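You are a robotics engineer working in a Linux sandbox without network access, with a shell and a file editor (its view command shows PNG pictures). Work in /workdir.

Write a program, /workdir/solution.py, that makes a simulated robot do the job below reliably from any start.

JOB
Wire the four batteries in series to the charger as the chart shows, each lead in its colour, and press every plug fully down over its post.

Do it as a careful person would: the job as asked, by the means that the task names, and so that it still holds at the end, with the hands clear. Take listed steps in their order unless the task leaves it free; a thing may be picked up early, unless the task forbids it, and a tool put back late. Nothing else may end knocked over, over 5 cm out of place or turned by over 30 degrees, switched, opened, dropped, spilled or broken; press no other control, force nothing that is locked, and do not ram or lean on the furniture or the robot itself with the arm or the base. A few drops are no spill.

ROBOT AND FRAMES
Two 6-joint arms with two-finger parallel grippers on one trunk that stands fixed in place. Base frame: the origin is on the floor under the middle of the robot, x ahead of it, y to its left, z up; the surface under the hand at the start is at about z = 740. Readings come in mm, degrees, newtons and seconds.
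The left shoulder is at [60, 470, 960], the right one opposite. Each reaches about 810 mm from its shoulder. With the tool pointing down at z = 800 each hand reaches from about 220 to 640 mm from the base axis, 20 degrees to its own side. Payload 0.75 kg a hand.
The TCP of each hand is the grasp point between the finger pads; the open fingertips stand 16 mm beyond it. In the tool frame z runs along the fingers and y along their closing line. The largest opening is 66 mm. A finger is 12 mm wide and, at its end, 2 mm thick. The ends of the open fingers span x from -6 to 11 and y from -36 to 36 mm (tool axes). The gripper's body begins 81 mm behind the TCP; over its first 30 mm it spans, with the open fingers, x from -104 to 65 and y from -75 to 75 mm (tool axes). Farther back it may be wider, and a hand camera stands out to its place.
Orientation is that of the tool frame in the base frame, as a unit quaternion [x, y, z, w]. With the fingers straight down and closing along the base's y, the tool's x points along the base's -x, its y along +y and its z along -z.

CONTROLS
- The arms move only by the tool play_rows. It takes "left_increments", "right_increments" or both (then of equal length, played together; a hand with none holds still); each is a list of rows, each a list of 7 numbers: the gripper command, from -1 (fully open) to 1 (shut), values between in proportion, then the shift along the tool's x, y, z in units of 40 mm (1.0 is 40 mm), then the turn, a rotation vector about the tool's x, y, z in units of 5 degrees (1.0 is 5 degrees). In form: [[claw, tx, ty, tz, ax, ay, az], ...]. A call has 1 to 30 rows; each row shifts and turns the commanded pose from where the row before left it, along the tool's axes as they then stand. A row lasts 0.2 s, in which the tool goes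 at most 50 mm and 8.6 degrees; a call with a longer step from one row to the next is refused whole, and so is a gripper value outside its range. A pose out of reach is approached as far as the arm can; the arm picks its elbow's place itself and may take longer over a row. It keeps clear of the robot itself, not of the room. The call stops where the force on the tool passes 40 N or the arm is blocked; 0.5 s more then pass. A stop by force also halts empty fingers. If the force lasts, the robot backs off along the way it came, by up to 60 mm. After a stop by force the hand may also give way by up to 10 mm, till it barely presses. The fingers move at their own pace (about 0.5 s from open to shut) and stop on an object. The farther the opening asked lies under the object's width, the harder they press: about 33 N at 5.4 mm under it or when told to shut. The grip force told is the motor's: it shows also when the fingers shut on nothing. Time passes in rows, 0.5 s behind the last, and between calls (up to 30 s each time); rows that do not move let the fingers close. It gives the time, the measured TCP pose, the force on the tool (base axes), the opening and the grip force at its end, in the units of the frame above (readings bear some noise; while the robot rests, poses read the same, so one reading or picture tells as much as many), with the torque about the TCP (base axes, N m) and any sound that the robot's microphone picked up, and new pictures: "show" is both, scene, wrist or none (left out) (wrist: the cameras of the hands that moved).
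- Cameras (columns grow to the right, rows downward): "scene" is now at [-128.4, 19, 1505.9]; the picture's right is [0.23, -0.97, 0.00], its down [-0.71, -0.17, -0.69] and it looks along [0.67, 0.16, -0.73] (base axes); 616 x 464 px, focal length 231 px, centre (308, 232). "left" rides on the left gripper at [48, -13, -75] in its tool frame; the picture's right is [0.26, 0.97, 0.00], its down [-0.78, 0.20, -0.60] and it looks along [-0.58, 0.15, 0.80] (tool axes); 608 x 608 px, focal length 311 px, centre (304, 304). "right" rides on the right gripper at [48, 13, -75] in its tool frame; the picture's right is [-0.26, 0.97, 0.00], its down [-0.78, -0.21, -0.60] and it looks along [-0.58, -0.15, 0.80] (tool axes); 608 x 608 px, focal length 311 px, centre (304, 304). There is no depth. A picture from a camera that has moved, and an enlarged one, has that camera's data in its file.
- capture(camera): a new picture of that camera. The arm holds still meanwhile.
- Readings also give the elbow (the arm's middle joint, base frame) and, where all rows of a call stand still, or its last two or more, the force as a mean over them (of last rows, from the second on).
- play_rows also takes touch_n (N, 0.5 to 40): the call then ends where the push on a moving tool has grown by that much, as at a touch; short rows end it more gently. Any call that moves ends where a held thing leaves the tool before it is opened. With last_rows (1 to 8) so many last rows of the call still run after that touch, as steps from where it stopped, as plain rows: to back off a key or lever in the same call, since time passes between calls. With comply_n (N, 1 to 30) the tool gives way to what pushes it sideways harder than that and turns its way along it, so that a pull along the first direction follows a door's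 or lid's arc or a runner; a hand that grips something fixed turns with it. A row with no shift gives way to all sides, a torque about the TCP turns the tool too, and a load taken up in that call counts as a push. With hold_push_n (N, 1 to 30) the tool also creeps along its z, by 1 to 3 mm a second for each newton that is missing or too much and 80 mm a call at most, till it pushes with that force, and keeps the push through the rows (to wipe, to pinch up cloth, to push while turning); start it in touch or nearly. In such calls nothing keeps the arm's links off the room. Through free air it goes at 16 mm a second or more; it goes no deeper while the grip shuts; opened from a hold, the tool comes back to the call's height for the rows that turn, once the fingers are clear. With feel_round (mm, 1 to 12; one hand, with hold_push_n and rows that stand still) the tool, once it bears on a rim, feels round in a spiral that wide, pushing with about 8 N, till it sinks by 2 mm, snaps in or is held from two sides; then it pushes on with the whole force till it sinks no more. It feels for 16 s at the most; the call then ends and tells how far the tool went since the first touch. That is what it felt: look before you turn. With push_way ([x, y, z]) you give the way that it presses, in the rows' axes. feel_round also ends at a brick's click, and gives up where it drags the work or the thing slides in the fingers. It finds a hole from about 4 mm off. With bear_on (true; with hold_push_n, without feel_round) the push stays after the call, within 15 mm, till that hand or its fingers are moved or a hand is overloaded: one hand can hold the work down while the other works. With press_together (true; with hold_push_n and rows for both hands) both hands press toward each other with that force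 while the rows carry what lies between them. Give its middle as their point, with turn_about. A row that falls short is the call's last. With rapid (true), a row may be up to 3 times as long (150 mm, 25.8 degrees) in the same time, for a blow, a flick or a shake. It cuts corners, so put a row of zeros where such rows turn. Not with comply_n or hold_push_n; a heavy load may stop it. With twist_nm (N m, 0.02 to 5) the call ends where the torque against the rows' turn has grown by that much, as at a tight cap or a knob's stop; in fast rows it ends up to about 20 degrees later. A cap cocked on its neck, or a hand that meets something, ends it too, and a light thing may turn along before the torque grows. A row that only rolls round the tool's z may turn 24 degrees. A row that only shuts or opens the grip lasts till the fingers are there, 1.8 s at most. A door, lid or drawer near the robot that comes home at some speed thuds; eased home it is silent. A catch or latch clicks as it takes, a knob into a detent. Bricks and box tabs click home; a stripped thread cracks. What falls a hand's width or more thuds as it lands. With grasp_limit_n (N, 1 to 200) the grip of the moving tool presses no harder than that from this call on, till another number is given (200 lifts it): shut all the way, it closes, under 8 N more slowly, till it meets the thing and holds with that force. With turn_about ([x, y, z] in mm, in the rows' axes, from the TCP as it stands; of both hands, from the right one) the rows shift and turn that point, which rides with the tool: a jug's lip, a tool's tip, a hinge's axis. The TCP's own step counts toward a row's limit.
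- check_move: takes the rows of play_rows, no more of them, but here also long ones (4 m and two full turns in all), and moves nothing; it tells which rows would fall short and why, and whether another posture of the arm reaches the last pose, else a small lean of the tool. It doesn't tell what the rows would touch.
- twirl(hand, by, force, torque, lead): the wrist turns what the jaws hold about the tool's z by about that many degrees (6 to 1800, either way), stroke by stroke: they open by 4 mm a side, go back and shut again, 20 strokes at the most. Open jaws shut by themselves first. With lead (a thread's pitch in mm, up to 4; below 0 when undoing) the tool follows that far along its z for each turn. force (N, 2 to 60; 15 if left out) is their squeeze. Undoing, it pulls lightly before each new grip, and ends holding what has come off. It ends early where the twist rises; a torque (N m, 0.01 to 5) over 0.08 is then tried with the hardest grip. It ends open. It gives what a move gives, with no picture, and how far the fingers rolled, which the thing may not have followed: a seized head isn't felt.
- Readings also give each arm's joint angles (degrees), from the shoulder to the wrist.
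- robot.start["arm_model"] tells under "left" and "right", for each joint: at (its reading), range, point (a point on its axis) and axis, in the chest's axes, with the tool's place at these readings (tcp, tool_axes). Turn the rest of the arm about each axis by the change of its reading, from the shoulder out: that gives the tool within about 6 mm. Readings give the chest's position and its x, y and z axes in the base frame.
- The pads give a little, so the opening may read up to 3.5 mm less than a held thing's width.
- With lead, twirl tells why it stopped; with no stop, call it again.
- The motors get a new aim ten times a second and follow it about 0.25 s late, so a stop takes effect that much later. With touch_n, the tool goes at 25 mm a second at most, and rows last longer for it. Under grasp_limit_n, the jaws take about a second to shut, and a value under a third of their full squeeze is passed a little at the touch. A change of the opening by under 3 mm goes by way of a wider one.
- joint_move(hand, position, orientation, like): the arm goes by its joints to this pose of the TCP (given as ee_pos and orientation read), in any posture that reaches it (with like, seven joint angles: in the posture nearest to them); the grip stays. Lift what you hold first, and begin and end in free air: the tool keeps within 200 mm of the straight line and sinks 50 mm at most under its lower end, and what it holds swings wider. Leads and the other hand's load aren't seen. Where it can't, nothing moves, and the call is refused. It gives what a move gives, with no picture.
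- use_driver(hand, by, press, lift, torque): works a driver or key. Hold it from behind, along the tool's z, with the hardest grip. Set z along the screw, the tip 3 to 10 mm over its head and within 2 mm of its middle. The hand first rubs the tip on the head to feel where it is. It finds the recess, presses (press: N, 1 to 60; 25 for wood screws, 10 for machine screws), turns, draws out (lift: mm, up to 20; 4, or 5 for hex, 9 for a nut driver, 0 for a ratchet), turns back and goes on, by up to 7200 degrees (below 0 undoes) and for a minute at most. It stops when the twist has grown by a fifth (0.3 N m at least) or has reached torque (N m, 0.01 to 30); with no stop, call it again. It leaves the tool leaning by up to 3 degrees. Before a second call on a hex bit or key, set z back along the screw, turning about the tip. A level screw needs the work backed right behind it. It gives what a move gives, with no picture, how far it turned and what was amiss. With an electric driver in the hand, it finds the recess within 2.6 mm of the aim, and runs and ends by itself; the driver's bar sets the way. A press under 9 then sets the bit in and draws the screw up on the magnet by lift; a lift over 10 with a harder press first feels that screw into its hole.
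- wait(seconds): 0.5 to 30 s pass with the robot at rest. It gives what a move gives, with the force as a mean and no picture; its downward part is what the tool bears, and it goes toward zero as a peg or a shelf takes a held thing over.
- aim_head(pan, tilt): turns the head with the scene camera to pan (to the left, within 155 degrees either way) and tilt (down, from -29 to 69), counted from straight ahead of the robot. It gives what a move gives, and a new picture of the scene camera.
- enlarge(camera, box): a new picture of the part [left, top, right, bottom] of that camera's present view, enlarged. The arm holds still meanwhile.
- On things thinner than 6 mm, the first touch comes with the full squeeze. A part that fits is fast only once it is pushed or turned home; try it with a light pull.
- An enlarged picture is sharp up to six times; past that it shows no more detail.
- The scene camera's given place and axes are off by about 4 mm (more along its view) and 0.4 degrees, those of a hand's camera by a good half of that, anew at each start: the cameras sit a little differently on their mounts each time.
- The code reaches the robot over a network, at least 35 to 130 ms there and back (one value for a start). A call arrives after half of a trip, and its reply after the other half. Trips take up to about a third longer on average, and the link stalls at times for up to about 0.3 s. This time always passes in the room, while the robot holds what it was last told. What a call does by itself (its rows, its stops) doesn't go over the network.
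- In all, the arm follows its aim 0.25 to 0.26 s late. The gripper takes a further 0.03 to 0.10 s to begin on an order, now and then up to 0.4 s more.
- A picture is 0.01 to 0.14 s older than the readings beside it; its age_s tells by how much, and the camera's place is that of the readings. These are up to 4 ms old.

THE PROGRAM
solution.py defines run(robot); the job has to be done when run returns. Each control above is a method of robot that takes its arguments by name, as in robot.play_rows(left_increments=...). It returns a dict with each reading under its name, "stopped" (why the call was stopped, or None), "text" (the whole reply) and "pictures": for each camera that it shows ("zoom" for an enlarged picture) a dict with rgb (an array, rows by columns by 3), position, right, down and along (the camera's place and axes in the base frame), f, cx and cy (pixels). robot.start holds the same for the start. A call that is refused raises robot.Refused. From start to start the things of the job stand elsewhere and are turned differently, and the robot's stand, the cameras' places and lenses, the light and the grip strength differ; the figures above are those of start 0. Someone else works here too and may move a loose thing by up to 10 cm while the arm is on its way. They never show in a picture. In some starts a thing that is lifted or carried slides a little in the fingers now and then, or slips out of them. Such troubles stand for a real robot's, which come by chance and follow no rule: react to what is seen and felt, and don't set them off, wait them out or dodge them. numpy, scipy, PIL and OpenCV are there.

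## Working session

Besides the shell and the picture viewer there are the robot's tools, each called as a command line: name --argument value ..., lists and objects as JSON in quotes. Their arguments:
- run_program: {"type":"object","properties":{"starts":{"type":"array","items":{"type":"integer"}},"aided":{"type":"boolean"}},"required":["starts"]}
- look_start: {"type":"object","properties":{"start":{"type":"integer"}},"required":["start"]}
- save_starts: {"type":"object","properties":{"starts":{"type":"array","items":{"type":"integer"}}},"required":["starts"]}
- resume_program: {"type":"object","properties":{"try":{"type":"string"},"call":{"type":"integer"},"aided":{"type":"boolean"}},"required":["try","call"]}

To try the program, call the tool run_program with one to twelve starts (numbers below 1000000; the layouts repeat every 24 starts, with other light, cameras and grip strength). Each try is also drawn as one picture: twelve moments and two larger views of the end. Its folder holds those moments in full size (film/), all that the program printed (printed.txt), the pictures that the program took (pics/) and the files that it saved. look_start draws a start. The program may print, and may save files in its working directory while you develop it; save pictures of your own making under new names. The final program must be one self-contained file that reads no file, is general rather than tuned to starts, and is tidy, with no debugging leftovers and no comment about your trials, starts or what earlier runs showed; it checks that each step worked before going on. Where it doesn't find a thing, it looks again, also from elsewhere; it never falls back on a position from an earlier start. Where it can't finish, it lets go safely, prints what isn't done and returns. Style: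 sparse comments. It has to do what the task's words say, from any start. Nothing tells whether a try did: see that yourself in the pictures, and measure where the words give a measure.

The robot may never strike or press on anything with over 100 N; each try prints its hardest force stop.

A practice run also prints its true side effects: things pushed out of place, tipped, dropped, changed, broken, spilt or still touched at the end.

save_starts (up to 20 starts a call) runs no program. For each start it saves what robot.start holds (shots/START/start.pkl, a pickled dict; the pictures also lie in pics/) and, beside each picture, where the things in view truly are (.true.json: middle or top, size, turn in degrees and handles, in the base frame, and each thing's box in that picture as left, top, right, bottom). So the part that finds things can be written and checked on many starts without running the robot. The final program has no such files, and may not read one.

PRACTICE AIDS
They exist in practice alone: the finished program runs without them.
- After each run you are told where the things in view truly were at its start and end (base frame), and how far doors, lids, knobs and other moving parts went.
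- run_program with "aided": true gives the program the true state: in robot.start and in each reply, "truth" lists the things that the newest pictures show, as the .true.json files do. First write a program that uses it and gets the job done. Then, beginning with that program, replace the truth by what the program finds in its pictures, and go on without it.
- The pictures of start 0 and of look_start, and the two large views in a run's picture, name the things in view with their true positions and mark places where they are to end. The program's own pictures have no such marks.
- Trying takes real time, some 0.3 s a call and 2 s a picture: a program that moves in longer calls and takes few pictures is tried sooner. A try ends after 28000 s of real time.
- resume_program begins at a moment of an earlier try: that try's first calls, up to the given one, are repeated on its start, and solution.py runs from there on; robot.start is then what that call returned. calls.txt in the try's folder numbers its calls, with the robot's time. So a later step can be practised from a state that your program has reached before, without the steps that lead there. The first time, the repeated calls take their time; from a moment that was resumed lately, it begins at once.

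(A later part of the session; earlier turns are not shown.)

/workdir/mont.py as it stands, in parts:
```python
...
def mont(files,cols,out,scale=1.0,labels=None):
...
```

View /workdir/viz/a.png

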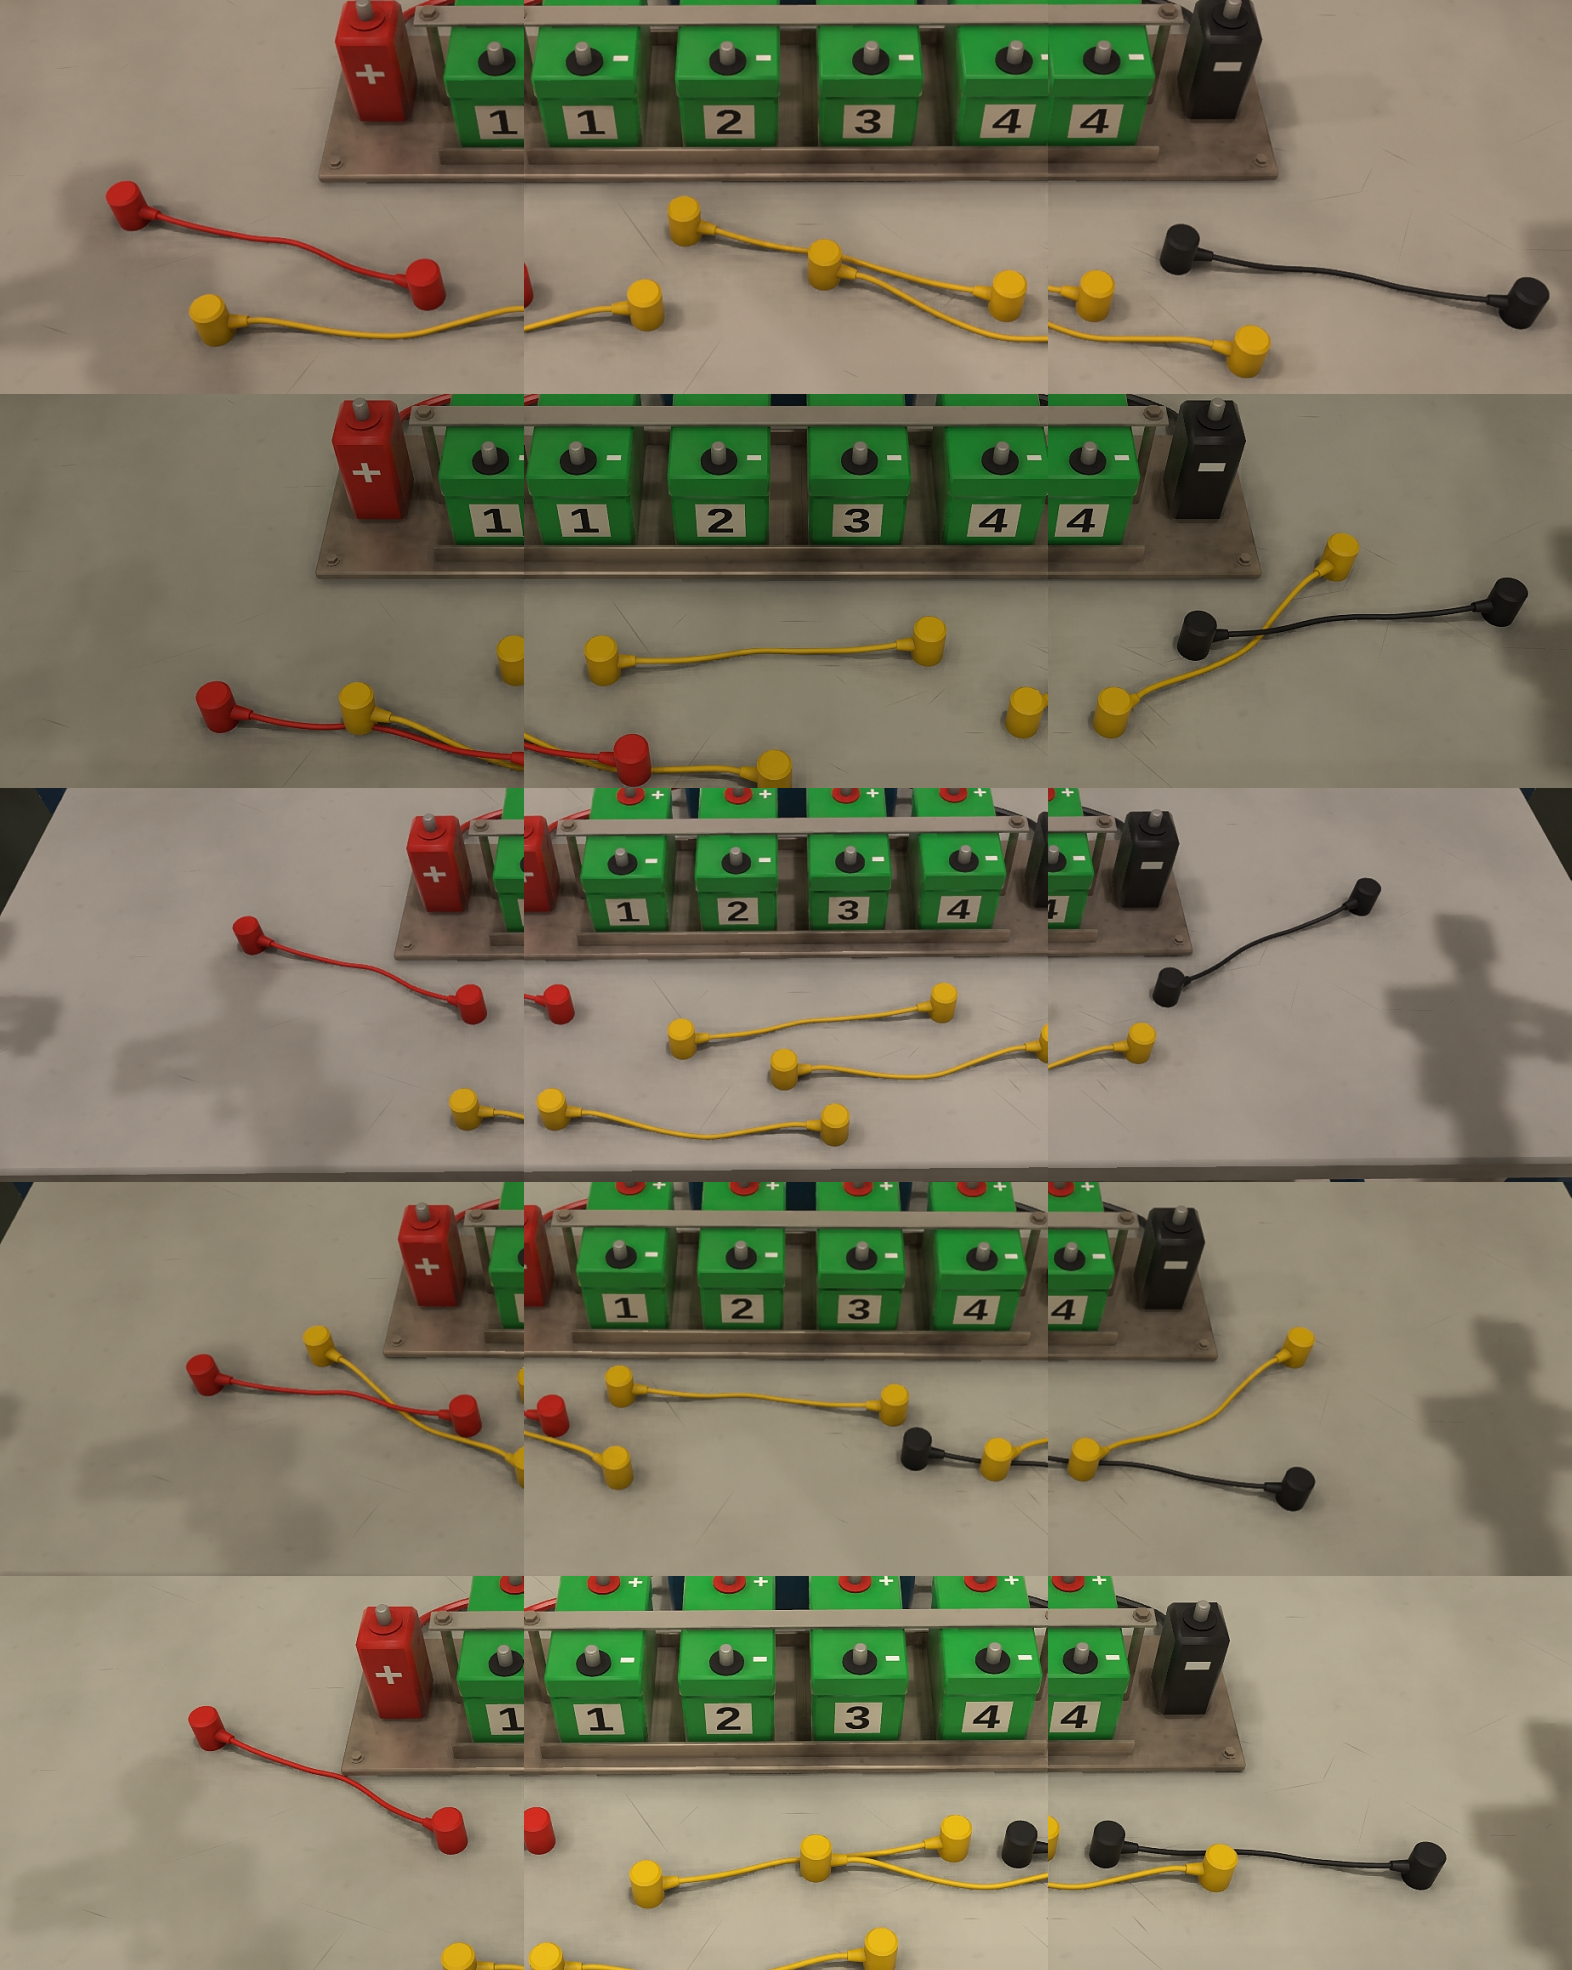

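```bash
cd /workdir && ls && cat mk.sh && wc -l *.py && cat vis.py
```

```text
arm.py
ba.pkl
ba.py
ba2.py
ba3.pkl
ba3.py
base.py
dbg.py
exp.py
kin.py
last.py
lay.py
mk.sh
model.py
mont.py
pics
probe.py
runs
shots
solution.py
start0
survey.py
t1.py
t2.py
u.py
vis.py
viz
cat vis.py model.py kin.py arm.py exp.py probe.py > solution.py
  118 arm.py
   78 ba.py
   46 ba2.py
   84 ba3.py
   46 base.py
   12 dbg.py
   42 exp.py
   54 kin.py
   10 last.py
   21 lay.py
   43 model.py
   15 mont.py
   14 probe.py
  312 solution.py
    5 survey.py
    9 t1.py
   14 t2.py
   15 u.py
  196 vis.py
 1134 total
import numpy as np, cv2
from scipy.spatial.transform import Rotation as Rot

def unit(v):
    v = np.asarray(v, float)
    return v / (np.linalg.norm(v, axis=-1, keepdims=True) + 1e-12)

def frame(R=np.eye(3), p=(0, 0, 0)):
    T = np.eye(4); T[:3, :3] = R; T[:3, 3] = p
    return T

def inv(T):
    return frame(T[:3, :3].T, -T[:3, :3].T @ T[:3, 3])

def apply(T, P):
    return np.asarray(P, float) @ T[:3, :3].T + T[:3, 3]

def ramp(x, lo, hi):
    return np.clip((x - lo) / (hi - lo), 0, 1)

def lathe(profile, n=36):
    a = np.arange(n) * 2 * np.pi / n
    return np.array([[r * np.cos(t), r * np.sin(t), z] for r, z in profile for t in a])

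def box(x0, x1, y0, y1, z0, z1):
    return np.array([[x, y, z] for x in (x0, x1) for y in (y0, y1) for z in (z0, z1)], float)

class View:
    def __init__(self, pic):
        R = Rot.from_matrix(np.column_stack([pic['right'], pic['down'], pic['along']])).as_matrix()
        self.T = frame(R, pic['position'])
        self.f = float(pic['f'])
        self.c = np.array([pic['cx'], pic['cy']], float) - 0.5
        rgb = np.asarray(pic['rgb'])[:, :, :3].astype(np.float32)
        self.h, self.w = rgb.shape[:2]
        px = rgb[::4, ::4].reshape(-1, 3)
        hi, lo = px.max(1), px.min(1)
        pale = px[(hi - lo < 0.38 * hi) & (hi > 0.55 * np.percentile(hi, 90))]
        grey = np.median(pale, 0) if len(pale) > 50 else np.full(3, 150.0)
        self.rgb = rgb / grey.astype(np.float32)
        self.maps = {}
        self.hidden = np.zeros((self.h, self.w), np.uint8)

    def project(self, P):
        Q = apply(inv(self.T), P)
        return Q[..., :2] / np.maximum(Q[..., 2:], 1.0) * self.f + self.c

    def ray(self, uv):
        d = (np.asarray(uv, float) - self.c) / self.f
        return unit(np.concatenate([d, np.ones_like(d[..., :1])], -1) @ self.T[:3, :3].T)

    def on_plane(self, uv, z):
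        d = self.ray(uv)
        return self.T[:3, 3] + d * (z - self.T[2, 3]) / d[..., 2:]

    def map(self, name):
        if not self.maps:
            r, g, b = cv2.split(cv2.GaussianBlur(self.rgb, (0, 0), 0.7))
            hi = np.maximum(np.maximum(r, g), b)
            sat = (hi - np.minimum(np.minimum(r, g), b)) / (hi + 0.08)
            s = hi + 0.08
            m = self.maps
            m['green'] = ramp((g - np.maximum(r, b)) / s, 0.10, 0.30)
            m['red'] = ramp((r - np.maximum(g, b)) / s, 0.32, 0.50)
            m['yellow'] = ramp((np.minimum(r, g) - b) / s, 0.22, 0.42) * ramp((r - g) / s, -0.15, -0.05)
            m['black'] = ramp(hi, 0.60, 0.36) * ramp(sat, 0.38, 0.22)
            m['grey'] = ramp(hi, 0.36, 0.52) * ramp(sat, 0.42, 0.22)
        return self.maps[name]

def sample(img, uv):
    uv = uv.astype(np.float32)
    return cv2.remap(img, uv[..., 0], uv[..., 1], cv2.INTER_LINEAR, borderMode=cv2.BORDER_REPLICATE)

def outline(view, P, spacing=3.0):
    """Points on the silhouette of the convex body P, and their outward normals in the picture."""
    depth = (P - view.T[:3, 3]) @ view.T[:3, 2]
    if depth.min() < 15:
        return np.zeros((0, 3)), np.zeros((0, 2))
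    uv = view.project(P)
    idx = cv2.convexHull(uv.astype(np.float32), returnPoints=False)[:, 0]
    nxt = np.roll(idx, -1)
    edge = uv[nxt] - uv[idx]
    length = np.linalg.norm(edge, axis=1) + 1e-9
    ends = np.cumsum(length)
    n = int(np.clip(ends[-1] / spacing, 8, 300))
    s = (np.arange(n) + 0.5) * ends[-1] / n
    k = np.searchsorted(ends, s)
    t = (1 - (ends[k] - s) / length[k])[:, None]
    pts = P[idx[k]] * (1 - t) + P[nxt[k]] * t
    nrm = unit(edge[k][:, ::-1] * [1, -1])
    nrm *= np.sign(np.sum(nrm * (view.project(pts) - uv[idx].mean(0)), 1))[:, None]
    return pts, nrm

def find_edges(view, uv, nrm, inside, outside, reach):
    """Offset along each normal to the nearest step from the inside colour, and its strength."""
    k = np.arange(-reach - 4, reach + 5)
    grid = uv[:, None] + k[None, :, None] * nrm[:, None]
    def sides(name):
        m = sample(view.map(name), grid)
        return (m[:, 1:-7] + m[:, 2:-6] + m[:, 3:-5]) / 3, (m[:, 5:-3] + m[:, 6:-2] + m[:, 7:-1]) / 3
    a, b = sides(inside)
    score = a - b
    if outside:
        a, b = sides(outside)
        score = np.minimum(score, b - a)
    blocked = sample(view.hidden, grid)
    score *= (blocked[:, 1:-7] == 0) & (blocked[:, 7:-1] == 0)
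    off = k[4:-4]
    best = np.argmax(score * (1 - 0.4 * (off / (reach + 1)) ** 2), 1)
    rows = np.arange(len(uv))
    at = uv + off[best][:, None] * nrm
    fine = np.arange(-3, 3.01, 0.5)
    prof = sample(view.rgb, at[:, None] + fine[None, :, None] * nrm[:, None])
    step = prof[:, -1] - prof[:, 0]
    slope = np.maximum(np.einsum('nkc,nc->nk', np.diff(prof, axis=1), step), 0) ** 2 + 1e-12
    shift = slope @ (fine[:-1] + 0.25) / slope.sum(1)
    seen = (at > 4).all(1) & (at < [view.w - 5, view.h - 5]).all(1)
    return off[best] + shift, ramp(score[rows, best], 0.3, 0.6) * seen

def fit(views, parts, T, pivot, sigma, reaches=(8, 5, 3, 2, 2), start=None):
    """Move the pose T of a model till its silhouettes lie on the edges in the pictures."""
    T0 = T.copy()
    T = T.copy() if start is None else start.copy()
    centre = apply(T0, pivot)
    prior = np.diag(1 / np.array([*sigma[:3], *np.radians(sigma[3:])]) ** 2)
    found, rms, H = [], 9.0, prior
    for reach in reaches:
        Js, es, ws, found = [], [], [], np.zeros((len(parts), 2))
        now = apply(T, pivot)
        for view in views:
            for i, (P, inside, outside) in enumerate(parts):
                pts, nrm = outline(view, apply(T, P))
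                if not len(pts):
                    continue
                uv = view.project(pts)
                keep = (uv > 0).all(1) & (uv < [view.w, view.h]).all(1)
                if not keep.any():
                    continue
                pts, nrm, uv = pts[keep], nrm[keep], uv[keep]
                e, w = find_edges(view, uv, nrm, inside, outside, reach)
                q = apply(inv(view.T), pts)
                g = np.column_stack([nrm, -np.sum(nrm * q[:, :2], 1) / q[:, 2]]) * view.f / q[:, 2:]
                g = g @ view.T[:3, :3].T
                Js.append(np.hstack([g, np.cross(pts - now, g)])); es.append(e); ws.append(w)
                found[i] += np.sum(w * (abs(e) < 1.5)), len(e)
        if not Js:
            break
        J, e, w = np.vstack(Js), np.concatenate(es), np.concatenate(ws)
        off = np.concatenate([now - centre, Rot.from_matrix(T[:3, :3] @ T0[:3, :3].T).as_rotvec()])
        d = np.zeros(6)
        for scale in (reach, reach / 2, reach / 3, reach / 4):
            wr = w / (1 + ((e - J @ d) / max(scale, 0.6)) ** 2) ** 2
            H = J.T @ (J * wr[:, None]) + prior
            d = np.linalg.solve(H, J.T @ (wr * e) - prior @ off)
        R = Rot.from_rotvec(d[3:]).as_matrix()
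        T = frame(R, now + d[:3] - R @ now) @ T
        rms = np.sqrt(np.sum(wr * (e - J @ d) ** 2) / (wr.sum() + 1e-6))
    return T, found, rms, H

def align(view, parts, T, span):
    """Turn T about the camera to the place within span pixels where its edges match best."""
    size, pad = 2 * span + 1, 2 * span + 8
    score, soft, total = np.zeros((size, size), np.float32), {}, 0
    def get(name):
        if name not in soft:
            soft[name] = np.pad(cv2.GaussianBlur(view.map(name), (0, 0), 1.5) * (view.hidden == 0), pad)
        return soft[name]
    def window(img, p):
        x, y = np.round(p).astype(int) + pad - span
        return img[y:y + size, x:x + size]
    spots = []
    for P, inside, outside in parts:
        pts, nrm = outline(view, apply(T, P), 5)
        if not len(pts):
            continue
        for p, n in zip(view.project(pts), nrm):
            if -span < p[0] < view.w + span and -span < p[1] < view.h + span:
                out = window(get(outside), p + 3 * n) if outside else 1 - window(get(inside), p + 3 * n)
                score += window(get(inside), p - 3 * n) * out
                spots.append(p)
    if not spots:
        return T, 0.0
    k = np.arange(-span, span + 1) / span
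    score *= 1 - 0.15 * (k[:, None] ** 2 + k[None] ** 2)
    y, x = np.unravel_index(score.argmax(), score.shape)
    mid = np.median(spots, 0)
    R = swing(view.ray(mid), view.ray(mid + [x - span, y - span]))
    eye = view.T[:3, 3]
    return frame(R, eye - R @ eye) @ T, score.max() / len(spots)

def swing(a, b):
    a, b = unit(a), unit(b)
    c = np.cross(a, b)
    return Rot.from_rotvec(unit(c) * np.arctan2(np.linalg.norm(c), a @ b)).as_matrix()

PLUG = lathe([(10.4, -15), (11, -14.2), (11, 13.2), (10.5, 14.5), (9.2, 15)])
```

```bash
cd /workdir && cat model.py kin.py arm.py exp.py
```

```text
TABLE = 740.0
TOP = 90.0
SEAT = TOP + 2 + 15
BATTERIES = (142.5, 47.5, -47.5, -142.5)
POSTS = {'charger +': (0.0, 235.0), 'charger -': (0.0, -235.0)}
for _n, _y in enumerate(BATTERIES, 1):
    POSTS[f'{_n} -'], POSTS[f'{_n} +'] = (-42.0, _y), (42.0, _y)

def bevelled(a, b, z0, z1, c):
    return np.vstack([box(c - a, a - c, c - b, b - c, z0, z1), box(-a, a, c - b, b - c, z0 + c, z1 - c),
                      box(c - a, a - c, -b, b, z0 + c, z1 - c)])

def rack_parts():
    post = lathe([(4.96, 2), (4.96, 13.9), (4.35, 15.3), (2.9, 15.95)], 24)
    collar = lathe([(12.4, 0), (12.4, 1.95)])
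    parts = [(post + [x, y, TOP], 'grey', None) for x, y in POSTS.values()]
    for y in BATTERIES:
        at = np.array([0, y, TOP])
        parts += [(collar + at + [-42, 0, 0], 'black', 'green'), (collar + at + [42, 0, 0], 'red', 'green'),
                  (bevelled(55.5, 34.35, -25, 0, 1.8) + at, 'green', None)]
        marks = (box(-40.5, -35.8, -28.4, -18.8, 0, 0), box(37.8, 48, -24.9, -22.5, 0, 0),
                 box(41.7, 44.1, -28.9, -18.6, 0, 0), box(-55.4, -55.4, -17.1, 17.1, -62.4, -27.9),
                 box(-9.2, 8.4, -34, 34, 2.9, 3.6))
        parts += [(mark + at, 'grey', 'green') for mark in marks]
    return parts + [(box(-22.5, -22.5, -244, -226, TOP - 30.1, TOP - 21.5), 'grey', 'black')]

RACK = rack_parts()
FINGER = np.array([[x, y, 15.67] for x in (-4.8, 5.16) for y in (0.05, 1.64)]
                  + [[x, y, -32] for x in (-21.19, 15.28) for y in (4.41, 20.81)])
FINGER_ROOT = np.array([[x, y, z] for x, z in ((-28, -50), (22, -48), (20, -62), (-20, -62)) for y in (5.5, 32)])

def fingers(width, shape=FINGER):
    return [(shape + [0, width / 2, 0]) * [1, s, 1] for s in (1, -1)]

def paint(view, P, mask, grow=0):
    P = P[(P - view.T[:3, 3]) @ view.T[:3, 2] > 4]
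    if len(P) > 2:
        hull = cv2.convexHull(np.clip(view.project(P) * 4, -2e4, 2e4).astype(np.int32))
        cv2.fillConvexPoly(mask, hull, 1, shift=2)
        if grow:
            cv2.polylines(mask, [hull], True, 1, 2 * grow, shift=2)
    return mask

def ori(azimuth=0.0, tilt=0.0):
    """Tool pointing down, its tip swung by tilt toward azimuth."""
    return Rot.from_euler('ZY', [azimuth, 180 - tilt], degrees=True).as_matrix()


def between(A, B, t):
    turn = Rot.from_matrix(A[:3, :3].T @ B[:3, :3]).as_rotvec()
    return frame(A[:3, :3] @ Rot.from_rotvec(turn * t).as_matrix(), A[:3, 3] + (B[:3, 3] - A[:3, 3]) * t)


def gap(A, B):
    return np.linalg.norm(A[:3, 3] - B[:3, 3]), np.degrees(Rot.from_matrix(A[:3, :3].T @ B[:3, :3]).magnitude())


def shifted(T, d):
    return frame(T[:3, :3], T[:3, 3] + d)


def wrap(a):
    return (a + 180) % 360 - 180


class Chain:
    """Waist, shoulder, elbow and a ball wrist; angles in degrees."""

    def __init__(self, model, chest):
        points = np.array(model['point'], float)
        self.shoulder = apply(chest, points[1])
        self.upper = np.linalg.norm(points[3] - points[1])
        self.fore = np.linalg.norm(points[5] - points[3])
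        self.hand = np.linalg.norm(np.array(model['tcp']) - points[5])

    def forward(self, q):
        upper = Rot.from_euler('ZY', q[:2], degrees=True).as_matrix()
        fore = Rot.from_euler('ZY', [q[0], q[1] + q[2]], degrees=True).as_matrix()
        R = fore @ Rot.from_euler('ZYZ', q[3:], degrees=True).as_matrix()
        return frame(R, self.shoulder + self.upper * upper[:, 2] + self.fore * fore[:, 2] + self.hand * R[:, 2])

    def solve(self, T):
        w = T[..., :3, 3] - self.hand * T[..., :3, 2] - self.shoulder
        waist = np.arctan2(w[..., 1], w[..., 0])
        d = np.linalg.norm(w, axis=-1)
        elbow = np.arccos(np.clip((d * d - self.upper ** 2 - self.fore ** 2) / (2 * self.upper * self.fore), -1, 1))
        shoulder = np.arccos(w[..., 2] / d) - np.arctan2(self.fore * np.sin(elbow), self.upper + self.fore * np.cos(elbow))
        fore = Rot.from_euler('ZY', np.stack([waist, shoulder + elbow], -1)).as_matrix()
        M = np.swapaxes(fore, -1, -2) @ T[..., :3, :3]
        return np.degrees(np.stack([waist, shoulder, elbow, np.arctan2(M[..., 1, 2], M[..., 0, 2]),
                                    np.arccos(np.clip(M[..., 2, 2], -1, 1)), np.arctan2(M[..., 2, 1], -M[..., 2, 0])], -1))

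    def margin(self, T):
        """Degrees left to the nearest joint limit or stretched posture."""
        q = self.solve(T)
        return np.minimum(q - [-110, -60, 14, -120, 14, -172], [110, 80, 155, 120, 124, 172] - q).min(-1)
def ori(az=0.0, tilt=0.0):
    return Rot.from_euler('ZY', [az, -tilt], degrees=True).as_matrix() @ np.diag([-1., 1, -1])

def between(A, B, t):
    rv = Rot.from_matrix(A[:3, :3].T @ B[:3, :3]).as_rotvec()
    return frame(A[:3, :3] @ Rot.from_rotvec(rv * t).as_matrix(), A[:3, 3] + (B[:3, 3] - A[:3, 3]) * t)

def gap(A, B):
    return np.linalg.norm(A[:3, 3] - B[:3, 3]), np.degrees(Rot.from_matrix(A[:3, :3].T @ B[:3, :3]).magnitude())

def shifted(T, d):
    return frame(T[:3, :3], T[:3, 3] + d)

class Arm:
    def __init__(self, robot, side):
        self.robot, self.side, self.r = robot, side, robot.start
        chest = frame(np.array(self.r['chest axes']).T, self.r['chest position'])
        self.chain = Chain(self.r['arm_model'][side], chest)
        self.cmd = self.pose
        self.claw = -1.0
        self.tips = frame(p=(2.8, 0, 0.9))
        self.lag = np.array([[-0.15, -1.3, -0.35, -0.3, -0.4, -0.1], [0.15, 0.4, 0.5, 0.3, 0.2, 0.1]])

    @property
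    def pose(self):
        return frame(Rot.from_quat(self.r[self.side + '_orientation']).as_matrix(), self.r[self.side + '_ee_pos'])

    @property
    def width(self):
        return self.r[self.side + '_width']

    @property
    def force(self):
        return np.array(self.r[self.side + '_ft_force'], float)

    @property
    def joints(self):
        q = np.array(self.r[self.side + '_joint angles'], float)[self.chain.used]
        exact = self.chain.solve(self.pose, q)
        return q if exact is None else exact

    def play(self, poses, **options):
        rows, last = [], self.cmd
        for T in poses:
            dist, angle = gap(last, T)
            n = int(max(dist / 45, angle / 8)) + 1
            for S in [between(last, T, (i + 1) / n) for i in range(n)]:
                D = inv(last) @ S
                rows.append([float(self.claw), *map(float, D[:3, 3] / 40), *map(float, Rot.from_matrix(D[:3, :3]).as_rotvec(degrees=True) / 5)])
                last = S
        self.cmd = last
        for i in range(0, len(rows), 30):
            self.r = self.robot.play_rows(**{self.side + '_increments': rows[i:i + 30]}, **options)
            if self.r['stopped']:
                self.cmd = self.pose
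                break
        return self.r

    def move(self, *goals, step=20.0, turn=6.0, **options):
        q0 = q = self.joints
        qc = self.chain.solve(self.cmd, q)
        lead = np.zeros(6) if qc is None else qc - q
        poses, last, ref = [], self.pose, q.copy()
        way = np.zeros(6)
        for goal in goals:
            dist, angle = gap(last, goal)
            n = int(max(dist / step, angle / turn)) + 1
            for i in range(n):
                q = self.chain.solve(between(last, goal, (i + 1) / n), q)
                if q is None:
                    raise RuntimeError('out of reach')
                d = q - ref
                want = np.where(d > 0, np.maximum(self.lag[1], lead), np.minimum(self.lag[0], lead)) if dist < 8 else np.where(d > 0, self.lag[1], self.lag[0])
                lead = lead + (want - lead) * ramp(abs(d), 0.03, 0.15)
                way = np.where(abs(d) > 0.1, np.where(d * way > 0, way + d, d), way)
                ref = np.where(abs(d) > 0.1, q, ref)
                poses.append(self.chain.forward(q + lead)[0])
            last = goal
        self.play(poses + poses[-1:], **options)
        if not self.r['stopped']:
            now = self.joints
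            for j in range(6):
                if abs(way[j]) > 0.3 and (now[j] - q0[j]) * way[j] > 0.1 or abs(way[j]) > 2:
                    k = int(way[j] > 0)
                    self.lag[k, j] += 0.5 * (q[j] + lead[j] - now[j] - self.lag[k, j])
        return self.r

    def settle(self, goal, tol=1.0, tries=5):
        for _ in range(tries):
            if gap(self.pose, goal)[0] < tol:
                break
            self.move(goal)

    def grip(self, claw, **options):
        self.claw = claw
        return self.play([self.cmd] * 4, **options)

    def look(self):
        self.play([self.cmd], show='wrist')
        view = View(self.r['pictures'][self.side])
        for shape in (FINGER, np.vstack([FINGER[4:], FINGER_ROOT])):
            for P in fingers(self.width, shape):
                paint(view, apply(self.pose @ self.tips, P), view.hidden, 1)
        return view

    def calibrate(self):
        view = self.look()
        view.hidden[:] = 0
        view.T = inv(self.pose) @ view.T
        parts = [(P, 'black', None) for P in fingers(self.width)]
        T, _ = align(view, parts, self.tips, 35)
        self.tips, found, rms, _ = fit([view], parts, self.tips, view.T[:3, 3], (3, 3, 3, 0.2, 0.2, 0.2), (12, 8, 5, 3, 2), T)
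        print('tips', self.tips[:3, 3], found, rms)

def show(A, tag='', goal=None):
    T = A.pose
    print(tag, A.side, 't', A.r['clock'], 'p', T[:3, 3], '' if goal is None else 'err %s' % (T[:3, 3] - goal[:3, 3]), 'F', A.force, 'w', A.width, A.r[A.side + '_grasp_force'], A.r['stopped'] or '')
np.set_printoptions(precision=1, suppress=True, linewidth=200)
def truth(robot, box=(190, 140, 426, 318)):
    r = robot.enlarge(camera='scene', box=list(box))
    return [t for t in r['truth']['things'] if 'plug' in t['name']] if isinstance(r['truth'], dict) else [t for t in r['truth'] if 'plug' in t['name']]
def axis_of(t):
    a = np.radians(t['yaw'])
    return np.array(t['centre']) - 4.5 * np.array([np.cos(a), np.sin(a), 0])
def tell(ts, idx):
    for i in idx:
        t = ts[i]; print('    ', i, t['name'], t['centre'], t['yaw'], t['tilt'])
def see_plug(A, T, colour, span=70, v=None):
    v = v or A.look(); parts = [(PLUG, colour, None)]
    if span: T1, s = align(v, parts, T, span)
    else: T1, s = T, 0
    T2, fo, rms, H = fit([v], parts, T1, [0, 0, 0], (10, 10, 10, 4, 4, 4), (14, 10, 8, 5, 3, 2, 2) if span else (6, 4, 2, 2))
    G = inv(A.pose @ A.tips) @ T2
    if span: print('   plug', T2[:3, 3], fo[0], round(rms, 2), 'in fingers', G[:3, 3], G[:3, 2] * 57.3)
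    return T2
def pick(A, P, colour, az, tilt, h=3):
    R = ori(az, tilt)
    A.grip(-0.4)
    A.move(frame(R, P + [0, 0, 130]))
    g = frame(R, P + [0, 0, 60]); A.move(g)
    T = see_plug(A, frame(p=P), colour)
    for dz in (30, h):
        g = frame(R, T[:3, 3] + [0, 0, dz] - 7 * R[:, 2]) @ inv(A.tips); A.move(g, step=8); A.settle(g, 1.5)
        T = see_plug(A, T, colour, 20)
    A.grip(1); show(A, 'shut')
    return see_plug(A, T, colour, 30)
def see_post(A, rack, H, colour, name, span=0):
    v = A.look()
    P = see_plug(A, A.pose @ H, colour, 0, v)
    paint(v, apply(P, PLUG), v.hidden, 2)
    T = align(v, RACK, rack, span)[0] if span else rack
    T, fo, rms, _ = fit([v], RACK, T, [*POSTS[name], TOP], (8, 8, 8, 2, 2, 2), (14, 10, 8, 5, 3, 2, 2) if span else (10, 6, 4, 2, 2))
    D = inv(T @ frame(p=(*POSTS[name], SEAT))) @ P
    H = inv(A.pose) @ P
    print('   foot', apply(D, [0, 0, -15]) + [0, 0, 15], 'lean', D[:2, 2] * 57.3, 'n %d %.2f' % (fo[:, 0].sum(), rms), 'H', H[:3, 3], H[:3, 2] * 57.3, 'F', A.force, 'p', A.pose[:3, 3], A.r['stopped'] or '', A.r.get('sound', ''))
    return T, H, D
def over(A, rack, H, name, dz, dxy=(0, 0)):
    P = A.pose @ H
    R = swing(P[:3, 2], rack[:3, 2]) @ P[:3, :3]
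    return frame(R, apply(rack, [POSTS[name][0] + dxy[0], POSTS[name][1] + dxy[1], SEAT + dz])) @ inv(H)
```

```bash
cd /workdir && cat probe.py survey.py u.py dbg.py mont.py last.py; ls runs shots shots/0 shots/0/pics; cat shots/0/pics/000_scene.true.json | head -c 4000
```

```text
def run(robot):
    r = robot.aim_head(pan=0, tilt=50)
    s = robot.start
    chest = frame(np.array(s['chest axes']).T, s['chest position'])
    rows = {}
    for h, sg in (('left', 1), ('right', -1)):
        K = Chain(s['arm_model'][h], chest)
        T = frame(Rot.from_quat(s[h + '_orientation']).as_matrix(), s[h + '_ee_pos'])
        q = K.solve(T); q1 = K.solve(frame(ori(10 * sg, 0), [380, 540 * sg, 1000])); rows[h + '_increments'] = []
        for i in range(20):
            S = K.forward(q + (q1 - q) * (i + 1) / 20); D = inv(T) @ S; T = S
            rows[h + '_increments'].append([-1, *map(float, D[:3, 3] / 40), *map(float, Rot.from_matrix(D[:3, :3]).as_rotvec(degrees=True) / 5)])
    r = robot.play_rows(**rows, show='both')
    stitched(robot)

def stitched(robot):
    """The bench from the head, joined from three enlarged pictures."""
    tiles = [robot.enlarge(camera='scene', box=[left, 195, left + 120, 285])['pictures']['zoom'] for left in (148, 248, 348)]
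    return tiles
import json,cv2,numpy as np
np.set_printoptions(precision=1, suppress=True, linewidth=200)
def load(f):
    f=f[:-4] if f.endswith('.png') else f
    c={k:(np.array(v,float) if isinstance(v,list) else v) for k,v in json.load(open(f+'.json')).items()}
    c['rgb']=cv2.imread(f+'.png')[:,:,::-1].copy()
    return c
def ray(c,u,v):
    d=c['along']+c['right']*(u-c['cx'])/c['f']+c['down']*(v-c['cy'])/c['f']
    return d/np.linalg.norm(d)
def onz(c,u,v,z):
    d=ray(c,u,v);return c['position']+d*(z-c['position'][2])/d[2]
def proj(c,P):
    d=np.asarray(P,float)-c['position'];z=d@c['along']
    return np.stack([c['cx']+c['f']*(d@c['right'])/z,c['cy']+c['f']*(d@c['down'])/z],-1)
from vis import *
def draw(view,parts,T,scale=2,img=None,col=(255,0,255)):
    if img is None:
        img=cv2.resize(np.clip(view.rgb[:,:,::-1]*170,0,255).astype(np.uint8),None,fx=scale,fy=scale,interpolation=cv2.INTER_CUBIC)
    for P,a,b in parts:
        pts,n=outline(view,apply(T,P))
        if not len(pts): continue
        uv=view.project(pts)
        e,w=find_edges(view,uv,n,a,b,2)
        for p,ee,ww in zip(uv,e,w):
            if abs(p).max()<2000: cv2.circle(img,tuple(np.round((p+.5)*scale-.5).astype(int)),1,(255,255,0) if ww>.5 and abs(ee)<1.5 else col,-1)
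    return img
import sys,cv2,numpy as np
def mont(files,cols,out,scale=1.0,labels=None):
    ims=[cv2.imread(f) if isinstance(f,str) else f for f in files]
    ims=[cv2.resize(i,None,fx=scale,fy=scale,interpolation=cv2.INTER_AREA if scale<1 else cv2.INTER_CUBIC) for i in ims]
    h=max(i.shape[0] for i in ims);w=max(i.shape[1] for i in ims)
    rows=(len(ims)+cols-1)//cols
    M=np.zeros((rows*h,cols*w,3),np.uint8)
    for k,i in enumerate(ims):
        i=i.copy()
        if labels: cv2.putText(i,str(labels[k]),(4,16),0,0.55,(255,0,255),2)
        M[k//cols*h:k//cols*h+i.shape[0],k%cols*w:k%cols*w+i.shape[1]]=i
    cv2.imwrite(out,M)
if __name__=='__main__':
    import os
    mont(sys.argv[4:],int(sys.argv[2]),sys.argv[1],float(sys.argv[3]),[os.path.basename(f)[:-4] for f in sys.argv[4:]])
import sys,glob,os
from mont import *
def lastdir(): return sorted(glob.glob('runs/*/'))[-1]
if __name__=='__main__':
    d=lastdir();cols=int(sys.argv[1]);sc=float(sys.argv[2]);pat=sys.argv[3:]
    fs=[]
    for p in pat:
        n,_,sl=p.partition('@');l=[f for f in sorted(glob.glob(d+'pics/*'+n+'.png')) if '/000_' not in f]
        fs+=eval('l[%s]'%(sl or ':'))
    mont([cv2.rotate(cv2.imread(f),cv2.ROTATE_180)[144:] if cv2.imread(f).shape[0]==608 else cv2.imread(f) for f in fs],cols,'viz/a.png',sc,[os.path.basename(f)[:-4] for f in fs])
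runs:
002_start1
004_start0
005_start0
006_start1
007_start0
008_start0
009_start0
010_start0
011_start0
012_start10
012_start19
012_start20
012_start23
012_start3

shots:
0
1
10
11
12
13
14
15
16
17
18
19
2
20
21
22
23
3
4
5
6
7
8
9

shots/0:
pics
start.pkl

shots/0/pics:
000_left.json
000_left.png
000_left.true.json
000_right.json
000_right.png
000_right.true.json
000_scene.json
000_scene.png
000_scene.true.json
{"time_s": 0.0, "things": [{"name": "red lead", "centre": [422.0, 259.0, 746.0], "corners": [[409.0, 347.0, 752.0], [425.0, 171.0, 752.0], [425.0, 171.0, 752.0], [409.0, 347.0, 752.0]], "top_z": 752.0, "box": [259, 253, 301, 259]}, {"name": "red plug", "centre": [407.0, 364.0, 755.0], "size": [31.0, 22.0, 30.0], "yaw": -85.0, "tilt": 0, "foot_top_z": [740.0, 770.0], "box": [251, 249, 259, 257]}, {"name": "red plug", "centre": [426.0, 154.0, 755.0], "size": [31.0, 22.0, 30.0], "yaw": 95.0, "tilt": 0, "foot_top_z": [740.0, 770.0], "box": [301, 255, 309, 263]}, {"name": "yellow lead", "centre": [364.0, 142.0, 746.0], "corners": [[356.0, 54.0, 752.0], [356.0, 54.0, 752.0], [379.0, 229.0, 752.0], [379.0, 229.0, 752.0]], "top_z": 752.0, "box": [284, 265, 327, 279]}, {"name": "yellow plug", "centre": [381.0, 246.0, 755.0], "size": [31.0, 22.0, 30.0], "yaw": -97.0, "tilt": 0, "foot_top_z": [740.0, 770.0], "box": [276, 259, 285, 267]}, {"name": "yellow plug", "centre": [354.0, 37.0, 755.0], "size": [31.0, 22.0, 30.0], "yaw": 82.0, "tilt": 0, "foot_top_z": [740.0, 770.0], "box": [326, 276, 336, 285]}, {"name": "yellow lead", "centre": [409.0, -6.0, 746.0], "corners": [[405.0, 82.0, 752.0], [405.0, -94.0, 752.0], [405.0, -94.0, 752.0], [405.0, 82.0, 752.0]], "top_z": 752.0, "box": [322, 267, 367, 277]}, {"name": "yellow plug", "centre": [405.0, 99.0, 755.0], "size": [31.0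, 22.0, 30.0], "yaw": -90.0, "tilt": 0, "foot_top_z": [740.0, 770.0], "box": [314, 261, 322, 270]}, {"name": "yellow plug", "centre": [405.0, -112.0, 755.0], "size": [31.0, 22.0, 30.0], "yaw": 88.0, "tilt": 0, "foot_top_z": [740.0, 770.0], "box": [367, 273, 377, 282]}, {"name": "yellow lead", "centre": [362.0, -153.0, 746.0], "corners": [[338.0, -237.0, 752.0], [338.0, -237.0, 752.0], [396.0, -71.0, 752.0], [396.0, -71.0, 752.0]], "top_z": 752.0, "box": [361, 277, 407, 300]}, {"name": "yellow plug", "centre": [402.0, -55.0, 755.0], "size": [31.0, 22.0, 30.0], "yaw": -110.0, "tilt": 0, "foot_top_z": [740.0, 770.0], "box": [352, 269, 361, 278]}, {"name": "yellow plug", "centre": [333.0, -254.0, 755.0], "size": [31.0, 22.0, 30.0], "yaw": 70.0, "tilt": 0, "foot_top_z": [740.0, 770.0], "box": [407, 298, 418, 308]}, {"name": "black lead", "centre": [372.0, -203.0, 746.0], "corners": [[334.0, -123.0, 752.0], [402.0, -286.0, 752.0], [402.0, -286.0, 752.0], [334.0, -123.0, 752.0]], "top_z": 752.0, "box": [375, 287, 420, 295]}, {"name": "black plug", "centre": [327.0, -107.0, 755.0], "size": [31.0, 22.0, 30.0], "yaw": -67.0, "tilt": 0, "foot_top_z": [740.0, 770.0], "box": [365, 290, 375, 300]}, {"name": "black plug", "centre": [408.0, -302.0, 755.0], "size": [31.0, 22.0, 30.0], "yaw": 113.0, "tilt": 0, "foot_top_z": [740.0, 770.0], "box": [420, 282, 430, 291]}]}
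```

View /workdir/start0/pics/000_scene.png

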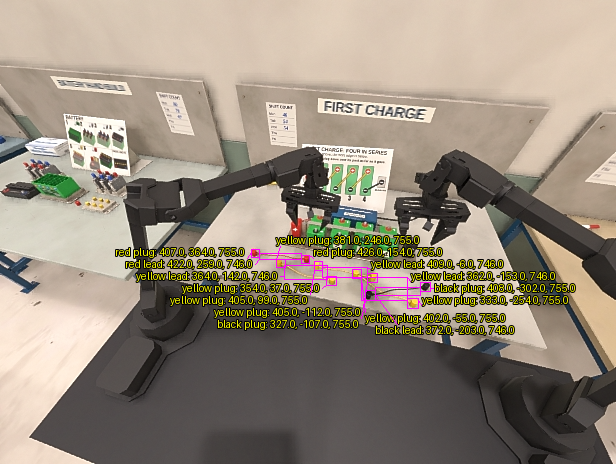

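```bash
cd /workdir && ls runs/012_start19/pics && cat runs/012_start19/calls.txt && python3 - <<'E'
from mont import *
import glob
ims=[]
for s in (19,23,3):
    fs=sorted(glob.glob(f'runs/012_start{s}/pics/*zoom.png'))
    ims+=fs
mont(ims,3,'viz/a.png',0.9)
E
```

```text
000_left.json
000_left.png
000_right.json
000_right.png
000_scene.json
000_scene.png
001_scene.json
001_scene.png
002_left.json
002_left.png
002_right.json
002_right.png
002_scene.json
002_scene.png
003_zoom.json
003_zoom.png
004_zoom.json
004_zoom.png
005_zoom.json
005_zoom.png
1 1.2 s aim_head
2 5.8 s play_rows
3 5.9 s enlarge
4 6.0 s enlarge
5 6.0 s enlarge
```

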